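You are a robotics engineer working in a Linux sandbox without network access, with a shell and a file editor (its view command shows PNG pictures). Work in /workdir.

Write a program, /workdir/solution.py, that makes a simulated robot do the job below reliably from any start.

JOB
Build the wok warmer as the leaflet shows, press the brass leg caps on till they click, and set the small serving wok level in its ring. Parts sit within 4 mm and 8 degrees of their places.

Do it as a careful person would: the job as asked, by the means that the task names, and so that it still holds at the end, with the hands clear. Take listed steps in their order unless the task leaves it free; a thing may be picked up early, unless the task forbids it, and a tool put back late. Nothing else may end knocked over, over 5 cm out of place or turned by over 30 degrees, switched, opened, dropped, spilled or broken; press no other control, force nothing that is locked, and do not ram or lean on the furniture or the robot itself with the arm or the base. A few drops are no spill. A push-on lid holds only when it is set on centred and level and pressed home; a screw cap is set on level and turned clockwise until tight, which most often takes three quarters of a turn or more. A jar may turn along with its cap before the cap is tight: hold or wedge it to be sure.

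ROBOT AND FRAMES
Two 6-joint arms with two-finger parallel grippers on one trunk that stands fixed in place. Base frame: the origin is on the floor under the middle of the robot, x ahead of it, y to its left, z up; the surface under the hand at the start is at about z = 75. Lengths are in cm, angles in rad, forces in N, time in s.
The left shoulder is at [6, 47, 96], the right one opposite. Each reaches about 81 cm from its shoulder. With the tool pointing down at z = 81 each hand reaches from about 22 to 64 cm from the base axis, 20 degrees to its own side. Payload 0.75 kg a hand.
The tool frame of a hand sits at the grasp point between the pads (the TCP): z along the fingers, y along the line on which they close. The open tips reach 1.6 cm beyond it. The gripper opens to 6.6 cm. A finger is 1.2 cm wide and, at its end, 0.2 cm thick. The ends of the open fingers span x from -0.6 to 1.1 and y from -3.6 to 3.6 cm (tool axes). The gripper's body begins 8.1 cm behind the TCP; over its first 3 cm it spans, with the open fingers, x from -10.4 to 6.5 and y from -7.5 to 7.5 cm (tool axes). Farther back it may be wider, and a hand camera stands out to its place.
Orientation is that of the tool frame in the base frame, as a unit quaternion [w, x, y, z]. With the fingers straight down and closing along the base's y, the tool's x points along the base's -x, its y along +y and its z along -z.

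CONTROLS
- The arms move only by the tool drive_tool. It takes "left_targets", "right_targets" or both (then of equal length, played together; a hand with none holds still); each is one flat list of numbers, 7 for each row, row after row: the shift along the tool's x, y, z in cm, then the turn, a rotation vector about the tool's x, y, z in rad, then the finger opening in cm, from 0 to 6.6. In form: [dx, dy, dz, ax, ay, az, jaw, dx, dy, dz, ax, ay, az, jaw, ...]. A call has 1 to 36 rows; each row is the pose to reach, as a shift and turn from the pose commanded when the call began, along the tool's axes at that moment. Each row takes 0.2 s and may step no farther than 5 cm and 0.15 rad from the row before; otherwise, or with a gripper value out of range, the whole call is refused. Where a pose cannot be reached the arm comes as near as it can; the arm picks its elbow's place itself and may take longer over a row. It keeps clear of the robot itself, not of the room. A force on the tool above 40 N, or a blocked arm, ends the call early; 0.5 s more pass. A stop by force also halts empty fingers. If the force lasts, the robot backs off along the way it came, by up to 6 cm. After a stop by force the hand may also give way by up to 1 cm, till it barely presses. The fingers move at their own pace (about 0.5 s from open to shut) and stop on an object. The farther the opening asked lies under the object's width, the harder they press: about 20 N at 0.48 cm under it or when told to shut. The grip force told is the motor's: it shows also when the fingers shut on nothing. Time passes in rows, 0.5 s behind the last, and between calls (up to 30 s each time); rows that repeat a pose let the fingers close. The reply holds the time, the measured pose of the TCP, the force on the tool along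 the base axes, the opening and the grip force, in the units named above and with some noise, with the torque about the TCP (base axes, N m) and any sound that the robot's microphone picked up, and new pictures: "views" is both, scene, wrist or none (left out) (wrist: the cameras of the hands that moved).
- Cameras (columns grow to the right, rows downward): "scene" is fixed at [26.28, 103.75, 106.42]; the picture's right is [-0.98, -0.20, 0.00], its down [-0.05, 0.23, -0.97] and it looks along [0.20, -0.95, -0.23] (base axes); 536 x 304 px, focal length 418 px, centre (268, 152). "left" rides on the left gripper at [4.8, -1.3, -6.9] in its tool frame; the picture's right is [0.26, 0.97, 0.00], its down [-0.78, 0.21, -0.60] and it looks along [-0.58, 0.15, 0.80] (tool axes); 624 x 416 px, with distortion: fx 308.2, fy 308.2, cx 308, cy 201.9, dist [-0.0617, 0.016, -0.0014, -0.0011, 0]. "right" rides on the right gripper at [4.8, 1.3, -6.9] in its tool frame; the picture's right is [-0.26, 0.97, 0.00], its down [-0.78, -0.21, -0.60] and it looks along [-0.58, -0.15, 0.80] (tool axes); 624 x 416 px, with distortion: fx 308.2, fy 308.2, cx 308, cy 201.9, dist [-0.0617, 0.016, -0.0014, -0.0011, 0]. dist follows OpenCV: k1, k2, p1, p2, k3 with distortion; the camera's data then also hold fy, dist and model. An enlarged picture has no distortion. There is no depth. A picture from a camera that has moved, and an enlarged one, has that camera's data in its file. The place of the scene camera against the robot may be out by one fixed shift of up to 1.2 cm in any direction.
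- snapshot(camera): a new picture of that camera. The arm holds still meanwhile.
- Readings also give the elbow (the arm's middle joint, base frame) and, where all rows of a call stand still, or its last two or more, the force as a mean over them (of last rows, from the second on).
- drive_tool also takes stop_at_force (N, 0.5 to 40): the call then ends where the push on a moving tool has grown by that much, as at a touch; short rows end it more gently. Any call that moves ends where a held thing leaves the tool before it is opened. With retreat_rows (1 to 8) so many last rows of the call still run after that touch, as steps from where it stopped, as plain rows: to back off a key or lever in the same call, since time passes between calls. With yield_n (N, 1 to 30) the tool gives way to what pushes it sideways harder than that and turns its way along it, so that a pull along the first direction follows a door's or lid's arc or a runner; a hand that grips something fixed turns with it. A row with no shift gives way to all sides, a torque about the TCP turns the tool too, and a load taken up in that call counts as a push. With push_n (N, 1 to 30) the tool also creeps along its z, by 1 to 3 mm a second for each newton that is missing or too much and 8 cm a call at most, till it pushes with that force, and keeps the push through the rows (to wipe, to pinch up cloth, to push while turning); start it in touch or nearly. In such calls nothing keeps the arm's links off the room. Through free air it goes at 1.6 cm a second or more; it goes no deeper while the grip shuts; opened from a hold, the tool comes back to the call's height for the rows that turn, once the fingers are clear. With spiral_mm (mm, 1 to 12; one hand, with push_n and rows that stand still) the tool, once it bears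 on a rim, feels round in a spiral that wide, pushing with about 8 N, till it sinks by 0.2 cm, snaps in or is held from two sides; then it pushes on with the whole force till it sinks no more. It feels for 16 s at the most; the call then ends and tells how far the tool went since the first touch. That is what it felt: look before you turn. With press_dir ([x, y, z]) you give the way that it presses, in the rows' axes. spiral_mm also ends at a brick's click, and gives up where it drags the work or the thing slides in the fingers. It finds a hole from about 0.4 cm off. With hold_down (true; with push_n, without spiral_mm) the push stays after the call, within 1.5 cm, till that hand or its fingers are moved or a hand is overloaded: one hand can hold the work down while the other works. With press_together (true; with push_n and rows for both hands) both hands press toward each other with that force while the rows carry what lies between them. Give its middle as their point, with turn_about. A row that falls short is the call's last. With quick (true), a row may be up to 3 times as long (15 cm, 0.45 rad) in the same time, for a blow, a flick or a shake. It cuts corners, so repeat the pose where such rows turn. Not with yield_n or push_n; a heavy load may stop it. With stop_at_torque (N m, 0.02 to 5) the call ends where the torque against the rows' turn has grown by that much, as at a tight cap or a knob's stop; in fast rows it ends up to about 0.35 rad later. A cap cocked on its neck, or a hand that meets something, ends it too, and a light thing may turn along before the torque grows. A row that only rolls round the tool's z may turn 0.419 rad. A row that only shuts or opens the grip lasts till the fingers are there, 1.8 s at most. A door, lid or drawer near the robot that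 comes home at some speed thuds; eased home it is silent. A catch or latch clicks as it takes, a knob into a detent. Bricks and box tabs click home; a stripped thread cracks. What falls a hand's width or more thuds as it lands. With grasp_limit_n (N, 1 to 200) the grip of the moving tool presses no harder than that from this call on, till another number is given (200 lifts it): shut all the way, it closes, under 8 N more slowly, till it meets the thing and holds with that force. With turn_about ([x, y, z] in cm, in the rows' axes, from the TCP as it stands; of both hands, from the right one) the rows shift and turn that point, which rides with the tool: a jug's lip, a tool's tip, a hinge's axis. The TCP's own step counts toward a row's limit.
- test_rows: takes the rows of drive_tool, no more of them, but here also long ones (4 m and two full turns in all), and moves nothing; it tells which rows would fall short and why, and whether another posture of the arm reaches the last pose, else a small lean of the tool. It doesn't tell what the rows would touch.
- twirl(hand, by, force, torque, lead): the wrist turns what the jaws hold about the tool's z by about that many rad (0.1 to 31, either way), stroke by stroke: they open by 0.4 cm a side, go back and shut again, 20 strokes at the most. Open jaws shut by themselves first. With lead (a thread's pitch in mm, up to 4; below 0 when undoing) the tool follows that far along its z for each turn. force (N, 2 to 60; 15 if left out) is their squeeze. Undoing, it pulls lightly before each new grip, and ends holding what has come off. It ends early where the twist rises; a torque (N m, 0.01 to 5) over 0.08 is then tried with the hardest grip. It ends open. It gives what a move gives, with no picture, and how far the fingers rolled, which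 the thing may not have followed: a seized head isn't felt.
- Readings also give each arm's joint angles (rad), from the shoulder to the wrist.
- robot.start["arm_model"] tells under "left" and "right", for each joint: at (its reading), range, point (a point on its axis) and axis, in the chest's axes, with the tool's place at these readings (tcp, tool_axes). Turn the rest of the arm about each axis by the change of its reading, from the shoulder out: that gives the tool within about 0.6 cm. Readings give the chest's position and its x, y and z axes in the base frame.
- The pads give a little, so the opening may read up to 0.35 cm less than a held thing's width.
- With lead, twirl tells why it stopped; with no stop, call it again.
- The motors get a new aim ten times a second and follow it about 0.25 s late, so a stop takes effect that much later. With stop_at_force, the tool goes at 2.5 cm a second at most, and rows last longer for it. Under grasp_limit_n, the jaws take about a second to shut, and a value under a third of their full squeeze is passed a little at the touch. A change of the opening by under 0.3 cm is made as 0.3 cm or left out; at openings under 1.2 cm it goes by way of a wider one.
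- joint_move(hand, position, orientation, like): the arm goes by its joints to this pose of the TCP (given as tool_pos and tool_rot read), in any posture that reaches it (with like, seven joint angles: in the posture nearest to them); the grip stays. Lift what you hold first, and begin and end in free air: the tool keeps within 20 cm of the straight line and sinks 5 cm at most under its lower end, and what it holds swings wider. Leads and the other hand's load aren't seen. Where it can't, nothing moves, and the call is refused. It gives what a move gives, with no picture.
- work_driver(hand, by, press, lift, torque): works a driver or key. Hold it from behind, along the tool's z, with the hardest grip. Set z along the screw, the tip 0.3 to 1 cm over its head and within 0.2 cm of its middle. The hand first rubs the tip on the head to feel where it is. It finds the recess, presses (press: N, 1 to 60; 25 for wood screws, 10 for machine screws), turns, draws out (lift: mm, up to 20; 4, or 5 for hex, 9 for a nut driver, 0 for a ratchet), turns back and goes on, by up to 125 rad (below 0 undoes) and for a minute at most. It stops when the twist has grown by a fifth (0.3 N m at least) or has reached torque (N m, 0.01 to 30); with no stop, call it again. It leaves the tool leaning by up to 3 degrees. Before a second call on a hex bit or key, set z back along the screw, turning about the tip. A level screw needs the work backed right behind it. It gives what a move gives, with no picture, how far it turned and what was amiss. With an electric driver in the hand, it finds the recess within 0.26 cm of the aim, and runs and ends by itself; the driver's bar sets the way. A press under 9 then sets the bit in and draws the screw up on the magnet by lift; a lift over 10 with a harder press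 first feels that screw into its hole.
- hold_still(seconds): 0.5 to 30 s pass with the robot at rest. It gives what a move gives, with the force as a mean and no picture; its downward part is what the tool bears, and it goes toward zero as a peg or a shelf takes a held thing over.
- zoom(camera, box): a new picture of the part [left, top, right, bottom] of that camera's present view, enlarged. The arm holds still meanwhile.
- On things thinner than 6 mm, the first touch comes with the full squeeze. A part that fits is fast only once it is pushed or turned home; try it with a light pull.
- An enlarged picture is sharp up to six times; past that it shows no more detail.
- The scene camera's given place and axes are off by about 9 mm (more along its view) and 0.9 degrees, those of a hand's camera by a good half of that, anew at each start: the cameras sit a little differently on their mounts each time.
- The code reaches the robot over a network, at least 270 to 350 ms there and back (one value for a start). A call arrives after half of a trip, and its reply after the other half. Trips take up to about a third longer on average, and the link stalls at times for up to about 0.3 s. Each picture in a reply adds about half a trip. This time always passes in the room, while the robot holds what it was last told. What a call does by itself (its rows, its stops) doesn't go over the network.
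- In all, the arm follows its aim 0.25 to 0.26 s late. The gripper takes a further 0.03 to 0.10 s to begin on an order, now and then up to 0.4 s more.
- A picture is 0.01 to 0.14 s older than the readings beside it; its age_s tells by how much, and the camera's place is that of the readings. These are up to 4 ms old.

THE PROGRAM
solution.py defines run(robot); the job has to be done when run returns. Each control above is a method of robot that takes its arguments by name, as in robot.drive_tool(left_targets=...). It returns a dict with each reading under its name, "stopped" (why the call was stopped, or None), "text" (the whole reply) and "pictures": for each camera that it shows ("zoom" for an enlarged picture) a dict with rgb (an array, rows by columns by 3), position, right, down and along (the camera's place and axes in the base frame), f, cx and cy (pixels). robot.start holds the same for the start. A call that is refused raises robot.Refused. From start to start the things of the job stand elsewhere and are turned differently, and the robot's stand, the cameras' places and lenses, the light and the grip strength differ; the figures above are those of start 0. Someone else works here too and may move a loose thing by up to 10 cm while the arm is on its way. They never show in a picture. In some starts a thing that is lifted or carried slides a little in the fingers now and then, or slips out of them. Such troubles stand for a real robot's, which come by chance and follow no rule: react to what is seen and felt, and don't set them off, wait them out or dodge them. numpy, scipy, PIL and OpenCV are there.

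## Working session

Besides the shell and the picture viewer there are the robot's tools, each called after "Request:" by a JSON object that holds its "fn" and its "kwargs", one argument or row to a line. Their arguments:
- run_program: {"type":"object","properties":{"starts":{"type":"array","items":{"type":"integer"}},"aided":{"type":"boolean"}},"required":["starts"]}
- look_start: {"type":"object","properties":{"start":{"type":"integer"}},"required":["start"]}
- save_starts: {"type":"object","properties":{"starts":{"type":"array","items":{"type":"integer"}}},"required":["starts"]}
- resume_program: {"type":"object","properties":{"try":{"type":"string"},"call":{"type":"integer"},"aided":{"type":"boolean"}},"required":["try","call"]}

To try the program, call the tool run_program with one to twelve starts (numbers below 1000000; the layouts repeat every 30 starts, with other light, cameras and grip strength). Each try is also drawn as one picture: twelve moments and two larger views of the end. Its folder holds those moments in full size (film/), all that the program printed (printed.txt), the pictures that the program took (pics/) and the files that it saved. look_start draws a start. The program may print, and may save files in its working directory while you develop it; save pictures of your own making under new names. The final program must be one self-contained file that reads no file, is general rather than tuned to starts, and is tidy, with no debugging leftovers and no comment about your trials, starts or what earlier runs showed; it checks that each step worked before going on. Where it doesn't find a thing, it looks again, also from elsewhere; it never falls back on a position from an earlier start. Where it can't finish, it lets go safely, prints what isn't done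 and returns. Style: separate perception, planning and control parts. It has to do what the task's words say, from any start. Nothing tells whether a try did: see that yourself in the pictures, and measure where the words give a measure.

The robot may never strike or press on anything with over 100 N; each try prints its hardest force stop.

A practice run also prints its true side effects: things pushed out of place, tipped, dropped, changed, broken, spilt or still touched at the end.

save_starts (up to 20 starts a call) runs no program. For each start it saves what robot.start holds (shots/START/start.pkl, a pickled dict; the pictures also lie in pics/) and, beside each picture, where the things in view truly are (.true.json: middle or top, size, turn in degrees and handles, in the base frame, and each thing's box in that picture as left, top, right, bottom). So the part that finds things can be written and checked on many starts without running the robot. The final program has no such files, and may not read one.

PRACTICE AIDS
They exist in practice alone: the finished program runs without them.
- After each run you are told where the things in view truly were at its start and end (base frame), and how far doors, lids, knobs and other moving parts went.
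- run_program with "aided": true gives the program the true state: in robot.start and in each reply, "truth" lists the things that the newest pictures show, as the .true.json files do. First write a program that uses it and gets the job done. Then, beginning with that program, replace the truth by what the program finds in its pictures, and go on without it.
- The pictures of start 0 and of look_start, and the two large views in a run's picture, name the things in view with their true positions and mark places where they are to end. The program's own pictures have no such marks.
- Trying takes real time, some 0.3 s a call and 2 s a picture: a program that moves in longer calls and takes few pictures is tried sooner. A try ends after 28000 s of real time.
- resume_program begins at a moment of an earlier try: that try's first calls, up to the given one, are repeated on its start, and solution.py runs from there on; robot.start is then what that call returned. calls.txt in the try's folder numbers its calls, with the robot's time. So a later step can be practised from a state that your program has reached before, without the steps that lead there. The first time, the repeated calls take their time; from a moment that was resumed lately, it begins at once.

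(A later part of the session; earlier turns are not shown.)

```bash
cd /workdir; cat src/72_grips.py src/74_planner.py
```

```text
# ----------------------------------------------------------------------------
# Planning: ways to hold each part, and the choice among them
# ----------------------------------------------------------------------------

def pinch(pitch, bite):
    """A hand in the x-z plane whose pads meet at the origin, `bite` behind the tips."""
    return turn_y(np.pi - pitch) @ shift(-Hand.TIP_X, 0, bite - Hand.TIP_Z)


def graze(pitch):
    """A hand in the x-z plane whose fingertips just touch z = 0."""
    return raised(pinch(pitch, 0), 0.52 * abs(np.sin(pitch)))


class Grips:
    """Tool poses in a part's frame with their costs; each may be turned by any of the part's symmetries.

    Rough ones are only good for shifting a part that lies on its side. `shallow` grips are for a flat part on the floor: the fingertips have to be down on the floor as they shut.
    """

    HOVER = 0.25

    def __init__(self, shape, width, opening, choices, shallow=False):
        self.shape, self.width, self.opening, self.shallow = shape, width, opening, shallow
        self.release = min(width + 1.2, opening)
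        self.poses, self.costs = (np.array([choice[k] for choice in choices]) for k in (0, 1))
        self.rough = np.array([any(choice[2:]) for choice in choices])


def grips_across(shape, heights, bites, rooms, others=()):
    """Across a turned part; earlier heights, bites and amounts of room between the fingers are the better ones."""
    pitches = np.radians(np.r_[0:60:10, 60:180:15])
    choices = [(shift(z=height) @ pinch(pitch, bite), 0.3 * i + 0.5 * j + 0.6 * min(pitch ** 2, 2), False)
               for i, height in enumerate(heights) for j, bite in enumerate(bites) for pitch in np.r_[pitches, -pitches[1:]]]
    return [Grips(shape, 2 * shape.radius, min(2 * shape.radius + room, Hand.WIDEST),
                  [(T, cost + 2.5 * k, rough) for T, cost, rough in choices + list(others)]) for k, room in enumerate(rooms)]


def ring_grips(hand):
    return [(turn_z(a) @ shift(7.07) @ turn_z(side * np.pi / 2) @ hand(pitch), 3 * a ** 2 + 2 * pitch ** 2)
            for a in (0, -0.2, 0.2, -0.4, 0.4) for side in (-1, 1) for pitch in np.radians(np.arange(-45, 46, 15))]


def any_way(shape):
    """Rough grips on a small part that lies on its side."""
    return [(pose(shape.middle) @ turn_y(np.pi / 2) @ turn_z(a) @ pinch(pitch, bite), 7 - bite + abs(np.sin(2 * a)), True)
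            for a in np.arange(16) * np.pi / 8 for pitch in (0, 0.3, 0.6, 0.8) for bite in (0.45, 0.25)]


GRIPS = {
    HOLDER: grips_across(HOLDER, (1.7, 2.0, 1.3), (0.6,), (1.0,)),
    CELL: grips_across(CELL, (3.1, 3.3, 2.6, 1.7), (0.5,), (1.4,)),
    COLLAR: grips_across(COLLAR, (0.75, 0.9, 0.45), (0.5,), (1.0,)),
    LEG: grips_across(LEG, (6.6, 7.1, 6.0, 4.8, 3.4, 2.0), (0.9, 0.3, 0.15), (1.8, 0.8)),
    CAP: grips_across(CAP, (0.75, 0.9, 0.6), (0.5, 0.25), (1.5, 0.8), any_way(CAP)),
    PLATE: [Grips(PLATE, 2 * Plate.HALF_THICK, 2.0,
                  [(shift(x, 0, 4.7) @ pinch(pitch, 0.9), 0.6 * abs(x) + 0.6 * pitch ** 2)
                   for x in (0, -1.2, 1.2, -2.4, 2.4) for pitch in np.radians(np.arange(-70, 71, 10))]),
            Grips(PLATE, 2 * Plate.HALF_THICK, 1.3,
                  [(shift(x, 0, z) @ pinch(pitch, 0.7), 4 + 0.6 * pitch ** 2) for pitch in np.radians(np.arange(-120, 121, 5))
                   for x, z in ((0, 4.9), (-2.4, 4.7), (2.4, 4.7), (-2.9, 5.0), (2.9, 5.0), (-2.9, 3.5), (2.9, 3.5))]),
            Grips(PLATE, Plate.HEIGHT, Hand.WIDEST,
                  [(pose(PLATE.middle) @ turn_x(np.pi / 2) @ turned @ shift(z=-Plate.HALF_THICK) @ graze(pitch), 2 + 2 * pitch ** 2)
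                   for turned in turns_about_z(2) for pitch in np.radians(np.arange(-55, 56, 5))], shallow=True)],
    RING: [Grips(RING, 3.66, 5.2, ring_grips(lambda pitch: shift(z=0.3) @ pinch(pitch, 0.9))),
           Grips(RING, 3.66, 5.2, [(T, cost + 3) for T, cost in ring_grips(graze)], shallow=True)],
    WOK: [Grips(WOK, 0.3, 3.0,
                [(turn_z(a) @ shift(7.75, 0, 4.27) @ turn_y(0.46) @ turn_z(side * np.pi / 2) @ pinch(pitch, 0.9), 4 * pitch ** 2)
                 for a in np.radians(np.arange(40, 141, 10)) for side in (-1, 1) for pitch in (0, -0.3, 0.3, -0.6, 0.6)])],
}
PRESSES = Grips(CAP, 0.0, 0.0,
                [(shift(z=CAP.height) @ turn_y(np.pi - pitch) @ shift(-Hand.TIP_X - 0.45 * np.sign(pitch), 0, -Hand.TIP_Z), 8 * pitch)
                 for pitch in np.radians(np.arange(0, 41, 10))])
NUDGES = Grips(BASE, 0.0, 0.0, [(turned @ graze(pitch), abs(pitch) + abs(turned[0, 0]))
                                for turned in turns_about_z(8) for pitch in (0, 0.3, 0.6, -0.3)], shallow=True)
SOCKET_GRIPS = Grips(BASE, 2 * Base.SOCKET[1], 3.1,
                     [(shift(x, y, Base.FLOOR + height) @ turn_z(azimuth((-x, -y)) + a) @ shift(-outward) @ pinch(pitch, 0.5),
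                       5 * (height - 0.8) + 5 * outward + 0.3 * a ** 2)
                      for x, y in Base.SOCKETS for height in (0.8, 1.0, 1.2) for outward in (0, 0.2, 0.35)
                      for a in np.linspace(-0.8, 0.8, 9) for pitch in np.radians(np.arange(0, 51, 10))])


class Options:
    """What each grip costs an arm on a part at pose T. Clearances are worked out only when they matter."""

    BACK, LIFT, LEAST_GAP = 4.0, 3.0, 0.12

    def __init__(self, arm, grips, T, obstacles, opening):
        self.arm, self.grips, self.obstacles, self.opening = arm, grips, obstacles, opening
        self.tools = T @ grips.shape.symmetries[None] @ grips.poses[:, None]
        slack = np.min([arm.chain.slack(tools) for tools in
                        (self.tools, self.tools @ shift(z=-self.BACK), raised(self.tools, self.LIFT))], 0)
        q = arm.chain.joints(self.tools)
        self.costs = np.where(slack > 0.03, q[..., 3] ** 2 + 0.15 * q[..., 5] ** 2 + 0.15 / np.maximum(slack, 0.03), np.inf)
        within = np.isfinite(self.costs)
        self.hovering = raised(self.tools, Grips.HOVER * grips.shallow)
        over_floor = obstacles.over_floor(apply(self.hovering[within], Hand.corners(opening)))
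        self.costs[within] += np.where(over_floor > self.LEAST_GAP, 0, np.inf)
        self.checked = np.zeros(self.costs.shape, bool)

    def best_tool(self, grip):
        return self.tools[grip, self.costs[grip].argmin()]

    def settled(self, grip):
        """Whether the cost of this grip is final; if not, it gets nearer to that."""
        key = grip, self.costs[grip].argmin()
        if self.checked[key]:
            return True
        gap, T = np.inf, self.hovering[key]
        for passed in [T @ shift(z=-back) for back in (0, 1.5, self.BACK, 7)] + [raised(T, 1.5), raised(T, 4)]:
            if gap > self.LEAST_GAP:
                gap = min(gap, self.obstacles.hand(passed, self.opening))
        self.costs[key] += 0.25 / gap if gap > self.LEAST_GAP else np.inf
        self.checked[key] = True
        return False


def best_grip(costs, *ends, below=np.inf):
    """The cheapest grip that serves at all the ends, and its cost; None if there is none `below` that cost."""
    while True:
        totals = costs + sum(end.costs.min(1) for end in ends)
        grip = totals.argmin()
        if totals[grip] >= below:
            return None, np.inf
        if all([end.settled(grip) for end in ends]):
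            return grip, totals[grip]
# ----------------------------------------------------------------------------
# Planning: how a part gets to its place, and the base within reach
# ----------------------------------------------------------------------------

RING_LEVEL = Base.FLOOR + 7.8

# The leaflet's steps in their order: for each kind of part, how deep it goes in and its poses on the base.
DESIGN = {
    HOLDER: (0.6, [shift(z=Base.FLOOR)]),
    CELL: (2.3, [shift(z=Base.FLOOR + 0.3)]),
    COLLAR: (0.9, [shift(z=Base.FLOOR + 0.3 + CELL.height - 0.9)]),
    PLATE: (1.06, [raised(T, Base.FLOOR) for T in Base.SLOTS]),
    LEG: (1.2, [shift(x, y, Base.FLOOR) for x, y in Base.SOCKETS]),
    RING: (1.6, [shift(z=RING_LEVEL)]),
    CAP: (1.0, [shift(x, y, RING_LEVEL + RING.height) for x, y in Base.SOCKETS]),
    WOK: (1.0, [shift(z=RING_LEVEL + RING.height - 0.92)]),
}


@dataclass
class Move:
    """One arm meets a part at tool pose `start` and leaves it at tool pose `end`."""

    arm: Arm
    thing: Thing
    grips: Grips
    start: np.ndarray
    end: np.ndarray


@dataclass
class Transfer(Move):
    place: Place
    cost: float


@dataclass
class Nudge(Move):
    on_top: bool  # whether the fingertips press on the part to take it along


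@dataclass
class Drag:
    """One arm grips a socket at tool pose `start` and draws the base along `way`."""

    arm: Arm
    start: np.ndarray
    way: np.ndarray
    length: float


class Planner:
    def __init__(self, rig, world):
        self.rig, self.world = rig, world
        self.random = np.random.default_rng(0)

    def shuffled(self, grips, setbacks):
        return grips.costs + 0.5 * setbacks * self.random.random(len(grips.costs))

    def places(self, shape):
        """Where the parts of this shape belong. The farthest come first, so that the nearer ones can serve as stopovers.

        If it is in easy reach, the last slot is one that runs toward the parts board, because in such a one a fallen
        plate can be set right.
        """
        mouth, poses = DESIGN[shape]

        def distance(place):
            return level_distance(place.pose[:3, 3], self.rig.right.chain.shoulder)

        places = sorted((Place(T, mouth, self.world.base) for T in poses), key=distance, reverse=True)
        if shape is PLATE and distance(places[1]) < 67:
            places.append(places.pop(1))
        return places

    def is_vacant(self, place, shape):
        return all(level_distance(place.pose[:3, 3], thing.pose[:3, 3]) > 1.5 for thing in self.world.all_of(shape) if thing.mounted)

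    def free_spots(self, thing):
        """Clear, flat spots: one handy for each arm, and one for both."""
        span = [board.pose[1, 3] for board in self.world.boards]
        spots = grid(np.arange(self.world.front + 5, self.world.back - 10, 1.5), np.arange(min(span) - 10, max(span), 1.5), (0,))
        spots[:, 2] = self.world.floor(spots)
        room = thing.shape.size + 1.5
        flat = np.ptp(self.world.floor(spots[:, None] + circle(room, 12)[0]), axis=1) == 0
        clear = self.world.obstacles(thing).tree.query(spots + 0.5 * UP)[0] > room + 1
        spots = spots[flat & clear]
        strains = [np.abs(level_distance(spots, arm.chain.shoulder) - 44) for arm in self.rig.arms]
        return [spots[strain.argmin()] for strain in (*strains, np.maximum(*strains)) if len(spots)]

    def stopovers(self, thing):
        """Places where the part may be set down to be taken afresh: in its sockets or slots, or on a free spot."""
        shape = thing.shape
        places = [place for place in (self.places(shape) if shape in (LEG, PLATE) else [])
                  if all(level_distance(place.pose[:3, 3], other.centre) > 1.5 for other in self.world.all_of(shape))]
        if shape is PLATE:
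            places += [Place(place.local @ shape.resting(turn_y(a)), place.mouth, place.base)
                       for place in places for a in (-np.pi / 2, np.pi / 2)]
        restings = {LEG: LEG.lying(), PLATE: PLATE.lying(), RING: list(turns_about_z(16)[:4]), WOK: WOK.standing()}
        return places + [Place(pose(spot) @ resting) for spot in self.free_spots(thing)
                         for resting in restings.get(shape) or shape.restings()]

    def transfer(self, thing, goal, setbacks=0):
        """The next move of a part toward its goal, by way of as few stopovers as will do; None if there is no way.

        After setbacks the grips are shuffled, so that one that has failed isn't tried over and over.
        """
        obstacles = self.world.obstacles(thing)
        costs = {grips: self.shuffled(grips, setbacks) for grips in GRIPS[thing.shape]}

        def options(T, open_wide=True):
            return [Options(arm, grips, T, obstacles, grips.opening if open_wide else grips.release)
                    for grips in costs for arm in self.rig.arms]

        def cheapest(firsts, stations):
            best = None
            for place, seconds, onward in stations:
                for first, second in zip(firsts, seconds):
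                    usable = ~first.grips.rough | (tilt_of(place.pose) > 1)
                    grip, cost = best_grip(np.where(usable, costs[first.grips] + onward, np.inf), first, second,
                                           below=best.cost if best else np.inf)
                    if grip is not None:
                        best = Transfer(first.arm, thing, first.grips, first.best_tool(grip), second.best_tool(grip), place, cost)
            return best

        starts, stations = options(aligned(thing)), [(goal, options(goal.pose, open_wide=False), 0.0)]
        move = cheapest(starts, stations)
        if move or all(best_grip(start.grips.costs, start)[0] is None for start in starts):
            return move
        spare = [(place, options(place.pose)) for place in self.stopovers(thing)]
        while stations and not move:
            onward = [cheapest(there, stations) for _, there in spare]
            stations = [(*stopover, 20 + step.cost) for stopover, step in zip(spare, onward) if step]
            spare = [stopover for stopover, step in zip(spare, onward) if not step]
            move = cheapest(starts, stations)
        return move

    def ways_out(self, thing):
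        """Level shifts that would take a part into the open without its having to climb, the best first."""
        world, cloud, lengths = self.world, thinned(thing.cloud, 300), np.arange(0, 12.1, 0.5)
        heights, fixed = (world.terrain(thing.centre, 23, thing, *loose) for loose in ((), world.loose(CAP)))
        around = grid(*[np.arange(-8, 8.1, 0.5) + c for c in thing.centre[:2]], (0,))
        gaps = cKDTree(cloud[:, :2]).query(around[:, :2])[0]
        around, weights = around[gaps < 3], np.exp(-gaps[gaps < 3] / 1.2)
        found = []
        for angle in (np.arange(36) + self.random.random()) * np.pi / 18:
            shifts = lengths[:, None, None] * heading(angle)
            under = fixed(cloud + shifts)
            highest = np.minimum.accumulate(under.max(1))[:, None]
            rubbing = (under > np.minimum(cloud[:, 2], highest) + 0.45).mean(1)
            free = np.logical_and.accumulate((rubbing < np.minimum.accumulate(rubbing) + 0.02)
                                             & world.contains(thing.centre + 1.5 * shifts[:, 0]))
            level = np.quantile(under, 0.2, axis=1)[:, None]
            crowding = (heights(around + shifts) > level + 0.3) @ weights / weights.sum()
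            scores = np.where(free & (lengths > 1.6), crowding + 0.002 * crowding.cumsum() + 0.0007 * lengths, np.inf)
            if np.isfinite(scores.min()):
                found.append((scores.min(), shifts[scores.argmin(), 0]))
        return [way for _, way in sorted(found, key=lambda pair: pair[0])[:12]]

    def touches(self, thing, way):
        """Points from which fingertips can shift a part along a way, each with the gap to it: on top of a flat one, else behind it."""
        axes = frame(thing.centre * (1, 1, 0), UP, way)
        local = apply(inverse(axes), thing.cloud)
        low, high = local[:, 2].min(), local[:, 2].max()
        if thing.shape is PLATE and high - low < 3.5:
            for ahead in (0.6, 0.0, 1.5, -1.2):
                yield axes @ shift(ahead, 0, local[level_distance(local, (ahead, 0)) < 0.6, 2].max()), 0.0
        for side, level in grid(np.array([0, -0.45, 0.45, -0.85, 0.85]) * local[:, 1].max(), (low, max(high - 0.45, low))):
            met = local[(np.abs(local[:, 1] - side) < 0.6) & (local[:, 2] > level)]
            if len(met):
                yield axes @ shift(met[:, 0].min() - 0.9, side, level), 0.9

    def nudge(self, thing):
        """A stroke of the shut fingertips that gets a part out of a corner; None if there is none."""
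        others, everything = self.world.obstacles(thing), self.world.obstacles()
        for way in self.ways_out(thing):
            for touch, gap in self.touches(thing, way):
                for arm in sorted(self.rig.arms, key=lambda arm: level_distance(thing.centre, arm.chain.shoulder)):
                    options = Options(arm, NUDGES, touch, everything if gap else others, 0.0)
                    grip, _ = best_grip(NUDGES.costs, options)
                    if grip is not None:
                        start = options.best_tool(grip)
                        path = straight(start, pose(way + gap * unit(way)) @ start, 0.5)
                        clear = [arm.chain.slack(T) > 0.02 and others.hand(raised(T, Grips.HOVER), 0.0) > 0.05 for T in path]
                        count = np.logical_and.accumulate(clear).sum()
                        if count > 0.6 * len(path):
                            return Nudge(arm, thing, NUDGES, start, path[count - 1], on_top=not gap)
        return None

    def outlet(self, hold, goals):
        """A move of the held part, just as it sits in the hand: to one of the goals, else back, else to any free spot."""
        thing, grips = hold.thing, hold.grips
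        held = Grips(thing.shape, grips.width, grips.opening, [(inverse(hold.in_hand), 0.0)], grips.shallow)
        as_it_is = [Place(pose(spot + height * UP) @ thing.shape.resting(turned @ thing.pose)) for height in (0, 0.7, 1.5, 3)
                    for spot in self.free_spots(thing) for turned in turns_about_z(8)]
        obstacles = self.world.obstacles(thing)
        for place in goals + ([hold.origin] + self.stopovers(thing)) * (hold.deliveries < 4) + as_it_is:
            ends = Options(hold.arm, held, place.pose, obstacles, grips.release)
            if best_grip(held.costs, ends)[0] is not None:
                return Transfer(hold.arm, thing, grips, hold.arm.pose, ends.best_tool(0), place, 0.0)
        raise Trouble(f"there is no place to put the {thing.shape.name} down")

    def press(self, cap, setbacks=0):
        """The arm that is to press the cap with its shut fingertips, and its tool pose at the touch."""
        found = []
        for arm in self.rig.arms:
            options = Options(arm, PRESSES, cap.pose, self.world.obstacles(cap), 0.0)
            grip, cost = best_grip(self.shuffled(PRESSES, 4 * setbacks), options)
            if grip is not None:
                found.append((cost, arm, options.best_tool(grip)))
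        if not found:
            raise Trouble("no hand can reach a cap to press it")
        return min(found, key=lambda choice: choice[0])[1:]

    def awkwardness(self, centres):
        """How badly a base at these centres lies for the arms."""
        left, right = (level_distance(centres, arm.chain.shoulder) for arm in self.rig.arms)
        return np.maximum(right - 53, 0) + 0.5 * np.maximum(left - 55, 0)

    def draws(self, centre, room):
        """(arm, way, ends) of the straight draws of the base from here. An arm is strong only toward its shoulder."""
        for arm in self.rig.arms:
            for angle in azimuth(arm.chain.shoulder - centre) + np.linspace(-0.36, 0.36, 7):
                lengths = np.arange(1, 15)
                ends = centre + lengths[:, None] * heading(angle)
                clear = np.logical_and.accumulate(room(ends) > np.minimum(0.9, room(centre[None]) - 0.1) + 0.05 * lengths)
                if clear[1]:
                    yield arm, heading(angle), ends[clear][1:]

    def drag(self, setbacks=0):
        """The next draw that brings the base nearer to the arms, or None if none is worth while."""
        base = self.world.base
        centre, points = base.pose[:3, 3], self.world.obstacles(base).points
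        tree = cKDTree(points[level_distance(points, centre) > Base.RADIUS - 0.5, :2])

        def room(centres):
            return np.minimum(tree.query(centres[:, :2])[0], centres[:, 0] - self.world.front + 1) - Base.RADIUS

        choices = []
        for arm, way, ends in self.draws(centre, room):
            for end in ends:
                later = [self.awkwardness(second).min() + 1.5 for _, _, second in self.draws(end, room)]
                cost = min([self.awkwardness(end), *later]) + 0.1 * self.awkwardness(end)
                choices.append((cost, arm, way, level_distance(end, centre)))
        options = {arm: Options(arm, SOCKET_GRIPS, base.pose, self.world.obstacles(), SOCKET_GRIPS.opening) for arm in self.rig.arms}
        tools = base.pose @ SOCKET_GRIPS.poses
        for cost, arm, way, length in sorted(choices, key=lambda choice: choice[0]):
            if cost > 1.1 * self.awkwardness(centre) - 2.2:
                break
            leading = unit((tools[:, :3, 3] - centre) * (1, 1, 0)) @ way
            usable = (leading > 0.4) & (arm.chain.slack(pose(length * way) @ tools) > 0.05)
            grip, _ = best_grip(self.shuffled(SOCKET_GRIPS, setbacks) + np.where(usable, 6 * (1 - leading), np.inf), options[arm])
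            if grip is not None:
                return Drag(arm, tools[grip], way, length)
        return None


def like(goal, T, shape):
    """Of the poses in which the shape looks as it does at `goal`, the one nearest to T."""
    if shape.FOLD == Turned.FOLD:
        return frame(goal[:3, 3], goal[:3, 2], T[:3, 0])
    return max(goal @ shape.symmetries, key=lambda same: same[:3, 0] @ T[:3, 0])


def aligned(thing):
    """The thing's pose; a round part is turned so that its x axis points up the slope."""
    if thing.shape.FOLD < Turned.FOLD or tilt_of(thing.pose) < 0.05:
        return thing.pose
    return frame(thing.pose[:3, 3], thing.pose[:3, 2], UP)
```

```bash
cd /workdir; cat src/76_inspector.py src/90_job.py
```

```text
# ----------------------------------------------------------------------------
# Looking closely: at a part before it is taken, and at its place while it goes in
# ----------------------------------------------------------------------------

class Lost(Trouble):
    """A thing is not where it was believed to be."""

    def __init__(self, thing):
        super().__init__(f"the {thing.shape.name} is not where it was")
        thing.lost = True


class Inspector:
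    """Measures single things from close by."""

    ASTRAY = freedom(0.3, (0.008, 0.008, 0.015))  # how far the base may seem off in a calibrated view
    UNMODELLED = freedom(0.02, 0.002)

    def __init__(self, rig, world, scout):
        self.rig, self.world, self.scout = rig, world, scout

    def nearest_arm(self, point):
        return min(self.rig.arms, key=lambda arm: level_distance(point, arm.chain.shoulder))

    def close_view(self, arm, thing):
        return self.rig.enlarge(arm, thing.cloud, 1.2) if thing.shape.size < 2 else self.rig.look(arm)

    def inspect(self, arm, thing):
        """Sharpens the pose of a thing from where the hand waits to take it."""
        view = self.close_view(arm, thing)
        tilt = 0.08 if 0.1 < tilt_of(thing.pose) < 3.0 else 0.012
        twists = freedom((0.3, 0.3, 0.2), (tilt, tilt, 0.05), pivot=thing.centre, origin=thing.pose[:3, 3])
        fit = fit_shape(thing.shape, [view], thing.pose, twists, self.world.solids(thing))
        if fit.support < 0.42:
            raise Lost(thing)
        thing.pose = fit.pose
        return fit

    def look_closely(self, thing):
        """Views of a thing from near by: from two sides, unless it is so small that it must lie on the floor."""
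        shape, arm, solids = thing.shape, self.nearest_arm(thing.centre), self.world.solids(thing)
        points, radial, views = thinned(thing.cloud, 40), azimuth(thing.centre - arm.chain.shoulder), []

        def flaw(T):
            eye = (T @ arm.chain.mount)[:3, 3]
            side_on = shape in (HOLDER, CELL, COLLAR) and abs(unit(eye - thing.centre) @ thing.pose[:3, 2]) < 0.55
            return max(hidden(solids, eye, points).mean(), 0.5 * side_on)

        self.scout.park(self.rig.other(arm))
        for facing, pitch in ((0.0, 0.1),) if shape is CAP else ((0.0, 0.35), (0.5, -0.2)):
            wish = thing.centre, 16 + 1.5 * shape.size, radial + facing, pitch
            self.scout.go(arm, (T for most in (0.1, 0.35, 1.0) for T in self.scout.stances(arm, *wish)
                                if arm.chain.slack(T) > 0 and flaw(T) <= most))
            views.append(self.close_view(arm, thing))
        return views

    def study(self, thing):
        """Finds out exactly how a thing lies; tells whether it is there at all."""
        shape, views, solids = thing.shape, self.look_closely(thing), self.world.solids(thing)
        doubt = 0.17 + 0.06 * shape.size, max(0.15 / shape.size ** 0.5, 0.08)
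        guesses = [thing.pose @ pose(shape.middle) @ turned @ pose(-shape.middle) for turned in shape.lookalikes()]
        for _ in range(2):
            fits = [fit_shape(shape, views, T, freedom(*doubt, pivot=apply(T, shape.middle), origin=T[:3, 3]), solids) for T in guesses]
            fits = [fit for fit in fits if not is_belied(shape, fit.pose, views)]
            if not fits:
                return False
            fit = best_of(fits)
            guesses = [fit.pose]
        cloud = apply(fit.pose, shape.cloud)
        sunk = (self.world.floor(cloud, -0.4) - cloud[:, 2]).max()
        thing.pose, thing.studied = raised(fit.pose, np.clip(sunk, 0, 0.5)), True
        return fit.support > {CAP: 0.6, LEG: 0.5}.get(shape, 0.42) and self.world.has_room_for(thing)

    def confirm(self, things, count, ghosts):
        """Adds those of the things that a close look bears out, until the world has `count` of their shape; the others are ghosts."""
        for thing in things:
            if len(self.world.all_of(thing.shape)) < count:
                self.world.things.append(thing)
                spot = thing.centre
                if not self.study(thing):
                    self.world.things.remove(thing)
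                    ghosts.append(spot)

    def find(self, shape, near, count):
        """Looks in ever wider circles round a point until the world has `count` things of this shape."""
        world, scout, views, ghosts = self.world, self.scout, [], []
        for reach, offsets in ((14, [(-7, -6), (-7, 6), (6, -6), (6, 6)]), (32, grid((-16, 0, 16), (-20, 0, 20))),
                               (70, grid((-12, 10), (-56, -38, 38, 56)))):
            spots = np.clip(near[:2] + np.array(offsets), (world.front + 4, world.right + 6), (world.back - 6, world.left - 6))
            for spot in sorted(np.unique(spots, axis=0), key=lambda spot: spot[1]):
                arm = self.nearest_arm(spot)
                scout.park(self.rig.other(arm))
                views.append(scout.look_at(arm, (*spot, TABLE + 1), 28))
            scout.follow_boards(views)
            tries = count - len(world.all_of(shape)) + 2
            for search in (lambda: scout.berthed(shape, views),
                           lambda: scout.search(shape, views, near[:2], reach, shape.restings(), tries, ghosts),
                           lambda: scout.search_perches(shape, views, near, tries, ghosts)):
                self.confirm(search(), count, ghosts)
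                if len(world.all_of(shape)) >= count:
                    return
        raise Trouble(f"a {shape.name} is nowhere to be seen")

    def watch(self, arm, thing, goal, end, anew):
        """Sets the arm's camera to see the thing go to its goal, while the other hand works at tool pose `end`.

        With `anew` it looks from another side than it does now.
        """
        worker, shape = self.rig.other(arm), thing.shape
        points = apply(raised(goal, 1.0), thinned(shape.cloud, 30))
        target = 0.6 * points.mean(0) + 0.4 * self.world.base.centre
        radial = azimuth(target - arm.chain.shoulder)
        poses = np.array([view_pose(arm.chain, target, distance + shape.size / 2, radial + facing, pitch) for distance, facing, pitch
                          in grid((23, 28, 34), np.linspace(-1.5, 1.5, 13), (0, 0.3, 0.55, 0.8))])
        busy = np.vstack([arm_balls(worker.chain, q) for q in worker.chain.joints(np.array(
            [worker.pose, end, raised(end, 3), end @ shift(z=-Options.BACK)]))])
        solids = moved(raised(end, 1.0), Hand.solids(worker.opening)) + self.world.solids(thing)
        own_ray, last_ray = (unit((T @ chain.mount)[:3, 3] - target) for T, chain in ((end, worker.chain), (arm.pose, arm.chain)))
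        choices = []
        for T in poses[arm.chain.slack(poses) > 0.1]:
            q, eye = arm.chain.joints(T), (T @ arm.chain.mount)[:3, 3]
            if balls_gap(arm_balls(arm.chain, q), busy) > 3.0:
                ray = unit(eye - target)
                alike = 1.2 * (ray @ own_ray) ** 2 + 3 * anew * (ray @ last_ray) ** 2
                choices.append((3 * hidden(solids, eye, points).mean() + alike + ray[2] ** 2 + (abs(ray @ end[:3, 1]) - 0.6) ** 2
                                + np.linalg.norm(eye - target) / 25 + 0.1 * np.abs(q - arm.q).max(), T))
        self.scout.go(arm, [T for _, T in sorted(choices, key=lambda choice: choice[0])])

    def overview(self, arm, thing):
        """A picture that the base, all on it and the thing just fill."""
        return self.rig.enlarge(arm, np.vstack([other.cloud for other in self.world.things if other.mounted or other is thing]), 0.8)

    def anchor(self, views):
        """Sets the cameras of these views right by the base in them."""
        world = self.world
        fits = [world.fit_base(view, world.base.pose, self.ASTRAY) for view in views]
        best = best_of(fits)
        if best.support < 0.4 or best.count < 60:
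            raise Lost(world.base)
        slip = difference(best.pose, world.base.pose)
        if np.linalg.norm(slip[:2]) > 0.5 or abs(slip[5]) > 0.025:
            world.place_base(levelled(best.pose))
        for view, fit in zip(views, fits):
            information = np.linalg.inv(self.ASTRAY @ self.ASTRAY.T)
            if fit.support > 0.4:
                view.correct(world.base.pose @ inverse(fit.pose))
                information += fit.information
            spread = np.linalg.inv(information) + self.UNMODELLED ** 2
            view.play = transfer(world.base.pose[:3, 3], view.eye) @ np.linalg.cholesky(spread)

    def gauge(self, thing, views, twists):
        """Measures a thing near its believed pose, and farther afield only if it doesn't show well there."""
        best = None
        for scale in (1, 3, 8):
            fit = fit_shape(thing.shape, views, thing.pose, scale * twists, self.world.solids(thing))
            if best is None or fit.support > best.support + 0.04:
                best = fit
            if best.support > 0.66:
                break
        thing.pose = best.pose
        return best
# ----------------------------------------------------------------------------
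# The job
# ----------------------------------------------------------------------------

class Unfinished(Exception):
    """A step has failed time after time."""


class Job:
    TRIES = 12

    def __init__(self, robot):
        self.rig, self.world = Rig(robot), World()
        self.scout = Scout(self.rig, self.world)
        self.inspector = Inspector(self.rig, self.world, self.scout)
        self.planner = Planner(self.rig, self.world)
        self.worker = Worker(self.rig, self.world, self.scout, self.inspector)
        self.setbacks = 0

    def persist(self, step, *arguments):
        """Repeats a step until it has gone through, each time setting right first what the last try has left."""
        for self.setbacks in range(self.TRIES):
            try:
                self.set_right()
                return step(*arguments)
            except (Trouble, self.rig.robot.Refused, np.linalg.LinAlgError) as trouble:
                reason = self.note(trouble)
        raise Unfinished(reason)

    def note(self, trouble):
        return str(trouble)

    def set_right(self):
        """Takes a loaded hand into the clear and finds what is lost."""
        world = self.world
        if world.hold:
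            self.worker.back_off()
        if world.base and world.base.lost:
            self.calibrate(self.rig.other(world.hold.arm) if world.hold else self.inspector.nearest_arm(world.base.centre), 0)
        for thing in [thing for thing in world.things if thing.lost]:
            world.things.remove(thing)
            self.inspector.find(thing.shape, thing.centre, len(world.all_of(thing.shape)) + 1)

    def calibrate(self, arm, count):
        self.scout.park(self.rig.other(arm))
        self.scout.calibrate(arm, count)

    def survey(self):
        self.scout.park(self.rig.left)
        self.world.forget_parts()
        views, centre = self.scout.survey(), self.world.boards[0].centre
        self.inspector.confirm(self.scout.search(CAP, views, centre[:2], PARTS_BOARD.half + 11, CAP.restings(), 6), 4, [])
        if len(self.world.all_of(CAP)) < 4:
            self.inspector.find(CAP, centre, 4)

    def bring_base_near(self):
        for _ in range(4):
            drag = self.planner.drag(self.setbacks)
            if drag is None or self.setbacks > 3:
                return
            self.worker.draw(drag)
            self.scout.seek_base(drag.arm)

    def get_ready(self):
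        left, right = self.rig.arms
        for arm, count in ((left, 8), (right, 7), (left, 0)):
            self.persist(self.calibrate, arm, count)
        self.persist(self.survey)
        self.persist(self.bring_base_near)
        for arm, count in ((left, 0), (right, 4)):
            self.persist(self.calibrate, arm, count)

    def candidates(self, shape, place):
        """The loose parts that may go to a place, known well enough to be taken; one that lies there already comes first."""
        world = self.world
        if not world.loose(shape):
            self.inspector.find(shape, world.boards[shape in (RING, WOK)].centre, len(world.all_of(shape)) + 1)
        for thing in world.loose(shape):
            if not thing.studied and (tilt_of(thing.pose) > 0.1 or shape is WOK) and not self.inspector.study(thing):
                raise Lost(thing)
        centre = apply(place.pose, shape.middle)
        return [thing for thing in world.loose(shape) if np.linalg.norm(thing.centre - centre) < 2.5] or world.loose(shape)

    def next_move(self, shape, place):
        """The cheapest move toward the place; stray parts are cleared away before those that are still in their racks."""
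        things = self.candidates(shape, place)
        moves = [self.planner.transfer(thing, place, self.setbacks) for thing in things]
        if any(moves):
            return min(filter(None, moves), key=lambda move: (not move.thing.studied, move.cost))
        nudge = next(filter(None, map(self.planner.nudge, things)), None)
        if nudge:
            self.worker.nudge(nudge)
        for thing in things:
            thing.lost = True
        raise Trouble(f"no hand can bring a {shape.name} to its place")

    def mount(self, shape, place):
        for _ in range(3):
            hold = self.world.hold
            if hold:
                move = self.planner.outlet(hold, [place] * (hold.deliveries < 2))
            else:
                move = self.next_move(shape, place)
                self.worker.take(move)
            self.worker.deliver(move)
            if move.place is place:
                self.worker.check(move, slant=0.11 if self.setbacks < 3 else 0.135)
                return move.thing
        raise Trouble(f"the {shape.name} gets no nearer to its place")

    def press(self, cap, clicks):
        self.worker.press(*self.planner.press(cap, self.setbacks))
        if self.rig.clicks == clicks:
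            raise Trouble("a cap has not clicked")

    def build(self):
        for shape in DESIGN:
            for place in self.planner.places(shape):
                if self.planner.is_vacant(place, shape):
                    clicks = self.rig.clicks
                    thing = self.persist(self.mount, shape, place)
                    if shape is CAP:
                        self.persist(self.press, thing, clicks)

    def finish(self):
        """Puts down what a hand still holds, and takes both hands away."""
        for _ in range(3):
            with suppress(Trouble, self.rig.robot.Refused):
                if self.world.hold:
                    self.worker.back_off()
                if self.world.hold:
                    self.worker.deliver(self.planner.outlet(self.world.hold, []))
                for arm in self.rig.arms:
                    self.scout.park(arm)
                return

    def undone(self):
        missing = {shape: len(poses) - sum(thing.mounted for thing in self.world.all_of(shape)) for shape, (_, poses) in DESIGN.items()}
        return ", ".join(f"{shape.name} ({count})" for shape, count in missing.items() if count)


def run(robot):
    job = Job(robot)
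    try:
        job.get_ready()
        job.build()
    except Unfinished as reason:
        print(f"Not finished, because {reason}. Not mounted: {job.undone()}.")
    job.finish()
```

```bash
cd /workdir; cat src/75_scout.py
```

```text
# ----------------------------------------------------------------------------
# Looking round: where to put the cameras, and what they tell of the world
# ----------------------------------------------------------------------------

class Scout:
    """Moves the hand cameras about and keeps the world up to date."""

    def __init__(self, rig, world):
        self.rig, self.world = rig, world
        self.calibration = Calibration(arm.chain for arm in rig.arms)
        self.relief = np.full(4, 0.2)

    def travel(self, arm, poses):
        """Takes the hand to the first of these poses that it finds a way to; if it is hemmed in, it rises first."""
        router = Router(self.world, arm)
        path = next(filter(None, map(router.route, poses)), None)
        if not path and poses and router.clearance(arm.q) < Router.MARGIN:
            jaw, arm.jaw = arm.jaw, min(arm.jaw, arm.opening)
            arm.move([router.above(arm.q, 6)], pace=0.3)
            arm.jaw = jaw
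            path = next(filter(None, map(router.route, poses)), None)
        if not path:
            raise Trouble(f"the {arm.side} arm finds no way")
        arm.move(path)

    def go(self, arm, poses):
        """Takes the open hand to the first of these poses that is in the clear."""
        if not self.world.is_loaded(arm):
            arm.jaw = Hand.WIDEST
        self.travel(arm, list(islice(filter(Router(self.world, arm).allows, poses), 12)))

    def park(self, arm):
        """Takes a hand out of the way; the other one first, if that bars its path and is empty."""
        other = self.rig.other(arm)
        if is_parked(arm):
            return
        if not (is_parked(other) or self.world.is_loaded(other) or Router(self.world, arm).route(rest_pose(arm.chain))):
            self.go(other, [rest_pose(other.chain)])
        self.go(arm, [rest_pose(arm.chain)])

    def stances(self, arm, target, distance, facing=None, pitch=0.1):
        """Poses from which the arm's camera sees the target, the nearest to the wish first."""
        radial = azimuth(target - arm.chain.shoulder)
        facing = radial if facing is None else facing
        changes = grid((0, 4, 9, 15), np.linspace(-1.5, 1.5, 11), np.linspace(-0.8, 0.8, 9))
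        order = np.argsort(((changes / (6, 0.6, 0.3)) ** 2).sum(1))
        return (view_pose(arm.chain, target, distance + d, facing + f, pitch + p) for d, f, p in changes[order])

    def look_at(self, arm, target, distance, **wish):
        self.go(arm, self.stances(arm, np.asarray(target, float), distance, **wish))
        return self.rig.look(arm)

    def sight_base(self, arm, view):
        """Finds the base in a fresh view and learns from it about the arm."""
        world, fits = self.world, []
        believed = world.base.pose if world.base else np.eye(4)
        if self.calibration.sightings:
            doubt = self.calibration.doubt(arm.chain, arm.q)
            if np.linalg.norm(doubt[:3]) < 1.5:
                fits.append(world.fit_base(view, believed, doubt))
        if not fits or fits[0].support < 0.55:
            fits += find_base(view, world.assembly(), yaw_of(believed))
        fits = [fit for fit in fits if fit.support > 0.42 and fit.seen > 0.55]
        if not fits:
            return False
        fit = best_of(fits)
        self.calibration.add(arm.chain, arm.q, fit)
        world.place_base(quarter_near(self.calibration.base_pose(), believed))
        if not any(plate.mounted for plate in world.all_of(PLATE)):
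            self.find_open_side(relief(view, quarter_near(fit.pose, world.base.pose), world.solids(world.base)))
        return True

    def find_open_side(self, seen):
        """Turns the base so that its open side is the one that has looked most even."""
        self.relief = np.where(np.isnan(seen), self.relief, 0.6 * self.relief + 0.4 * seen)
        quarters = self.relief.argmin() - Base.OPEN
        self.relief = np.roll(self.relief, -quarters)
        self.world.place_base(self.world.base.pose @ turn_z(quarters * np.pi / 2))

    def seek_base(self, arm):
        """Looks where the base was seen last, then all over the middle of the table."""
        places = [self.world.base.pose[:2, 3]] if self.world.base else []
        for x, y in places + [(48, 8), (40, -2), (40, 20), (56, 0), (56, 18), (46, -14), (46, 30)]:
            self.go(arm, self.stances(arm, np.array([x, y, TABLE]), 33))
            if self.sight_base(arm, self.rig.look(arm, margin=0.5)):
                return
        raise Trouble("the base is nowhere to be seen")

    def calibrate(self, arm, count):
        """Looks at the base from the stances of which least is known."""
        self.seek_base(arm)
        choices = grid((21, 26, 33), np.linspace(-1.8, 1.8, 9), np.linspace(-0.5, 0.55, 6), (230, 390))
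        for _ in range(count):
            target = self.world.base.centre
            radial = azimuth(target - arm.chain.shoulder)
            poses = np.array([view_pose(arm.chain, target, d, radial + f, p, (u, 115)) for d, f, p, u in choices])
            joints = arm.chain.joints(poses)
            doubts = [np.linalg.norm(self.calibration.doubt(arm.chain, q)[:3]) if slack > 0.1 else np.inf
                      for q, slack in zip(joints, arm.chain.slack(poses))]
            if not any(map(Router(self.world, arm).allows, poses)):
                return
            self.go(arm, poses[np.argsort(np.abs(np.array(doubts) - 1.0))])
            choices = choices[~(np.abs(joints - arm.q).max(1) < 0.35)]
            if not self.sight_base(arm, self.rig.look(arm, margin=0.3)):
                self.seek_base(arm)

    def refine(self, thing, views, twists, count=4):
        """Fits a thing, near where it is believed to be, to the views that show it best."""
        points, solids = thinned(thing.cloud, 40), self.world.solids(thing)
        merits = [view.shows(points).mean() ** 2 / np.linalg.norm(view.eye - thing.centre) for view in views]
        best = [views[k] for k in np.argsort(merits)[::-1][:count] if merits[k] > 0.3 * max(merits)]
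        return fit_shape(thing.shape, best or views[:1], thing.pose, twists, solids)

    def spots(self, shape, centre, reach, ghosts=()):
        """A grid of points on the floor at which an unknown thing may lie; at `ghosts` something else has been mistaken for it."""
        places = grid(*[np.arange(-r, r, shape.cell) + c for c, r in zip(centre, np.broadcast_to(reach, 2))], (TABLE,))
        places = places[self.world.contains(places)]
        if not isinstance(shape, Board):
            places[:, 2] = self.world.floor(places)
            taken = [(other.centre, 0.8 * other.shape.radius + 0.3) for other in self.world.things
                     if isinstance(other.shape, Turned) and (other.shape is shape or not other.mounted)]
            for point, radius in taken + [(ghost, 1.5) for ghost in ghosts]:
                places = places[level_distance(places, point) > radius]
        return places

    def search(self, shape, views, centre, reach, restings, count=1, ghosts=()):
        """Up to `count` things of this shape, not known yet, that the views show on the floor within `reach` of the centre."""
        places = self.spots(shape, centre, reach, ghosts)
        tilt = 0.003 if isinstance(shape, Board) else min(0.12, 0.4 / shape.size)
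        suspects = suspect(shape, views, restings, [places] * len(restings), 1.5 * shape.size, count + 2)
        return self.sift(shape, views, suspects, freedom((0.4, 0.4, 0.25), (tilt, tilt, 0.1)))[:count]

    def search_perches(self, shape, views, centre, count, ghosts):
        """The like for things near the centre that lean against others or lie on top of them."""
        places, terrain = self.spots(shape, centre, 14, ghosts), self.world.terrain(centre, 15 + shape.size)
        restings, perches = shape.leanings(), []
        for cloud in apply(np.array(restings), shape.cloud[np.random.default_rng(0).permutation(len(shape.cloud))[:160]]):
            perches.append(np.c_[places[:, :2], (terrain(places[:, None] + cloud) - cloud[:, 2] + cloud[:, 2].min()).max(1)])
        suspects = suspect(shape, views, restings, perches, min(1.5 * shape.size, 3.0), count + 7)
        return self.sift(shape, views, suspects, freedom(0.25 + 0.06 * shape.size, 0.12))[:count]

    def sift(self, shape, views, suspects, twists):
        """The things that come of fitting each suspect's poses, the likeliest first."""
        found = []
        for score, poses in suspects:
            fit = best_of([self.refine(Thing(shape, T), views, twists) for T in poses])
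            thing = Thing(shape, fit.pose)
            if fit.support > 0.3 and self.world.has_room_for(thing):
                found.append((fit.support * score, thing))
        things = [thing for _, thing in sorted(found, key=lambda pair: -pair[0])]
        return [thing for k, thing in enumerate(things) if all(np.linalg.norm(thing.centre - other.centre) > 1 for other in things[:k])]

    def berthed(self, shape, views):
        """Things of this shape, not known yet, that sit in a rack or in their place on the base, if aslant."""
        world, found = self.world, []
        slants = [np.eye(4)] + [turned @ shift(z=0.6) @ turn_x(0.22) @ shift(z=-0.55) @ inverse(turned) for turned in turns_about_z(8)]
        for T in [world.boards[0].pose @ rack for rack in RACKS.get(shape, [])] + [world.base.pose @ T for T in DESIGN[shape][1]]:
            if all(level_distance(other.centre, T[:3, 3]) > 2 for other in world.all_of(shape)):
                fit = best_of([self.refine(Thing(shape, T @ slant), views, freedom(0.2, 0.05)) for slant in slants])
                if fit.support > 0.5 and fit.seen > 0.3:
                    found.append(Thing(shape, fit.pose))
        return found

    def follow_boards(self, views):
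        """Moves a board, with all that lies on it, if the views show that it has been pushed."""
        for board in self.world.boards:
            fit = self.refine(board, views, freedom((0.8, 0.8, 0.1), (0.003, 0.003, 0.03)))
            change = levelled(fit.pose) @ inverse(board.pose)
            if fit.support > 0.6 and fit.seen > 0.3 and level_distance(apply(change, board.cloud), board.cloud).max() > 0.7:
                for thing in self.world.things + [board]:
                    if not thing.mounted and (np.abs(apply(inverse(board.pose), thing.centre)[:2]) < board.shape.half).all():
                        thing.pose = change @ thing.pose

    def look_round(self, arm, centre, offsets, facing):
        return [self.look_at(arm, (*(centre[:2] + offset), TABLE + 1), 28, facing=facing + 0.02 * offset[1])
                for offset in np.array(offsets, float)]

    def find_board(self, arm, shape, side):
        """Looks over the board that lies to this side of the base; gives the views."""
        front, back = self.world.front, self.world.back
        centre, views = np.array([(front + back) / 2, self.world.base.pose[1, 3] + 28 * side]), []
        reach = (back - front) / 2 - shape.half[0] + 3, 16
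        for offsets in ([(-15, -8), (-15, 8), (4, 8), (4, -8)], [(-6, 0), (12, 0), (-6, 16 * side), (-6, -16 * side)]):
            views += self.look_round(arm, centre, offsets, -0.15 * side)
            found = self.search(shape, views, centre, reach, shape.standing())
            if found:
                T = found[0].pose
                self.world.boards.append(Thing(shape, levelled(T)))
                return views
        raise Trouble(f"the {shape.name} is nowhere to be seen")

    def take_stock(self, views, board, wanted):
        """Adds the things on and round a board that are still missing; tells whether all are there now."""
        for shape, count in wanted.items():
            for rack in RACKS.get(shape, []):
                thing = Thing(shape, board.pose @ rack)
                if all(level_distance(other.centre, thing.centre) > 2 for other in self.world.all_of(shape)):
                    if self.refine(thing, views, freedom(0.15, 0.015)).support > 0.25:
                        self.world.things.append(thing)
            for restings in (shape.standing(), shape.restings()):
                missing = count - len(self.world.all_of(shape))
                if missing > 0:
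                    self.world.things += self.search(shape, views, board.pose[:2, 3], board.shape.half + 11, restings, missing)
        return all(len(self.world.all_of(shape)) >= count for shape, count in wanted.items())

    def find_clutter(self, views):
        """Strongly coloured stuff on the bare table, such as cloth, which the fingers are to keep out of."""
        cells = grid(np.arange(self.world.front, self.world.back, 0.5), np.arange(-70, 60, 0.5), (TABLE + 0.5,))
        cells = cells[self.world.floor(cells, 1.5) == TABLE]
        cells = cells[self.world.obstacles().tree.query(cells)[0] > 1.2]
        coloured, shown = np.zeros((2, len(cells)))
        for view in views:
            pixels = view.project(cells)[None]
            colours = sample(view.colours(1.6), pixels)[0]
            shown += view.is_free(pixels)[0]
            coloured += view.is_free(pixels)[0] & (colours @ GREEN > 0.25)
        cells = cells[(coloured > 1) & (coloured == shown)]
        self.world.clutter = np.vstack([cells, cells + UP])

    def survey(self):
        """Finds the boards and all parts but the caps; gives the views of the parts board."""
        (left, right), world = self.rig.arms, self.world
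        views = self.find_board(right, PARTS_BOARD, -1)
        board = world.boards[0]
        centre, (length, width) = board.pose[:3, 3], board.shape.half
        world.front, world.back, world.right = centre[0] - length - 4, centre[0] + length + 4, centre[1] - width - 14
        for offsets, facing in (([(13, -9), (14, 5), (-3, -17), (-5, 15)], 0.2), ([(-18, 0), (0, 0), (17, -13), (15, 13)], 0.6),
                                ([(-16, -18), (-16, 18), (5, 22), (5, -22), (19, 0)], -0.3)):
            views += self.look_round(right, centre, offsets, facing)
            if self.take_stock(views, board, {CELL: 1, COLLAR: 1, HOLDER: 1, PLATE: 3, LEG: 4}):
                break
        self.find_clutter(views)
        self.park(right)
        wok_views = self.find_board(left, WOK_BOARD, 1)
        board = world.boards[1]
        world.left = board.pose[1, 3] + board.shape.half[1] + 8
        for offsets in ([(-10, 0), (10, 0)], [(-10, -15), (10, -15), (0, 15)]):
            wok_views += self.look_round(left, board.pose[:3, 3], offsets, -0.1)
            if self.take_stock(wok_views, board, {RING: 1, WOK: 1}):
                break
        world.unknown_top = TABLE
        return views
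```

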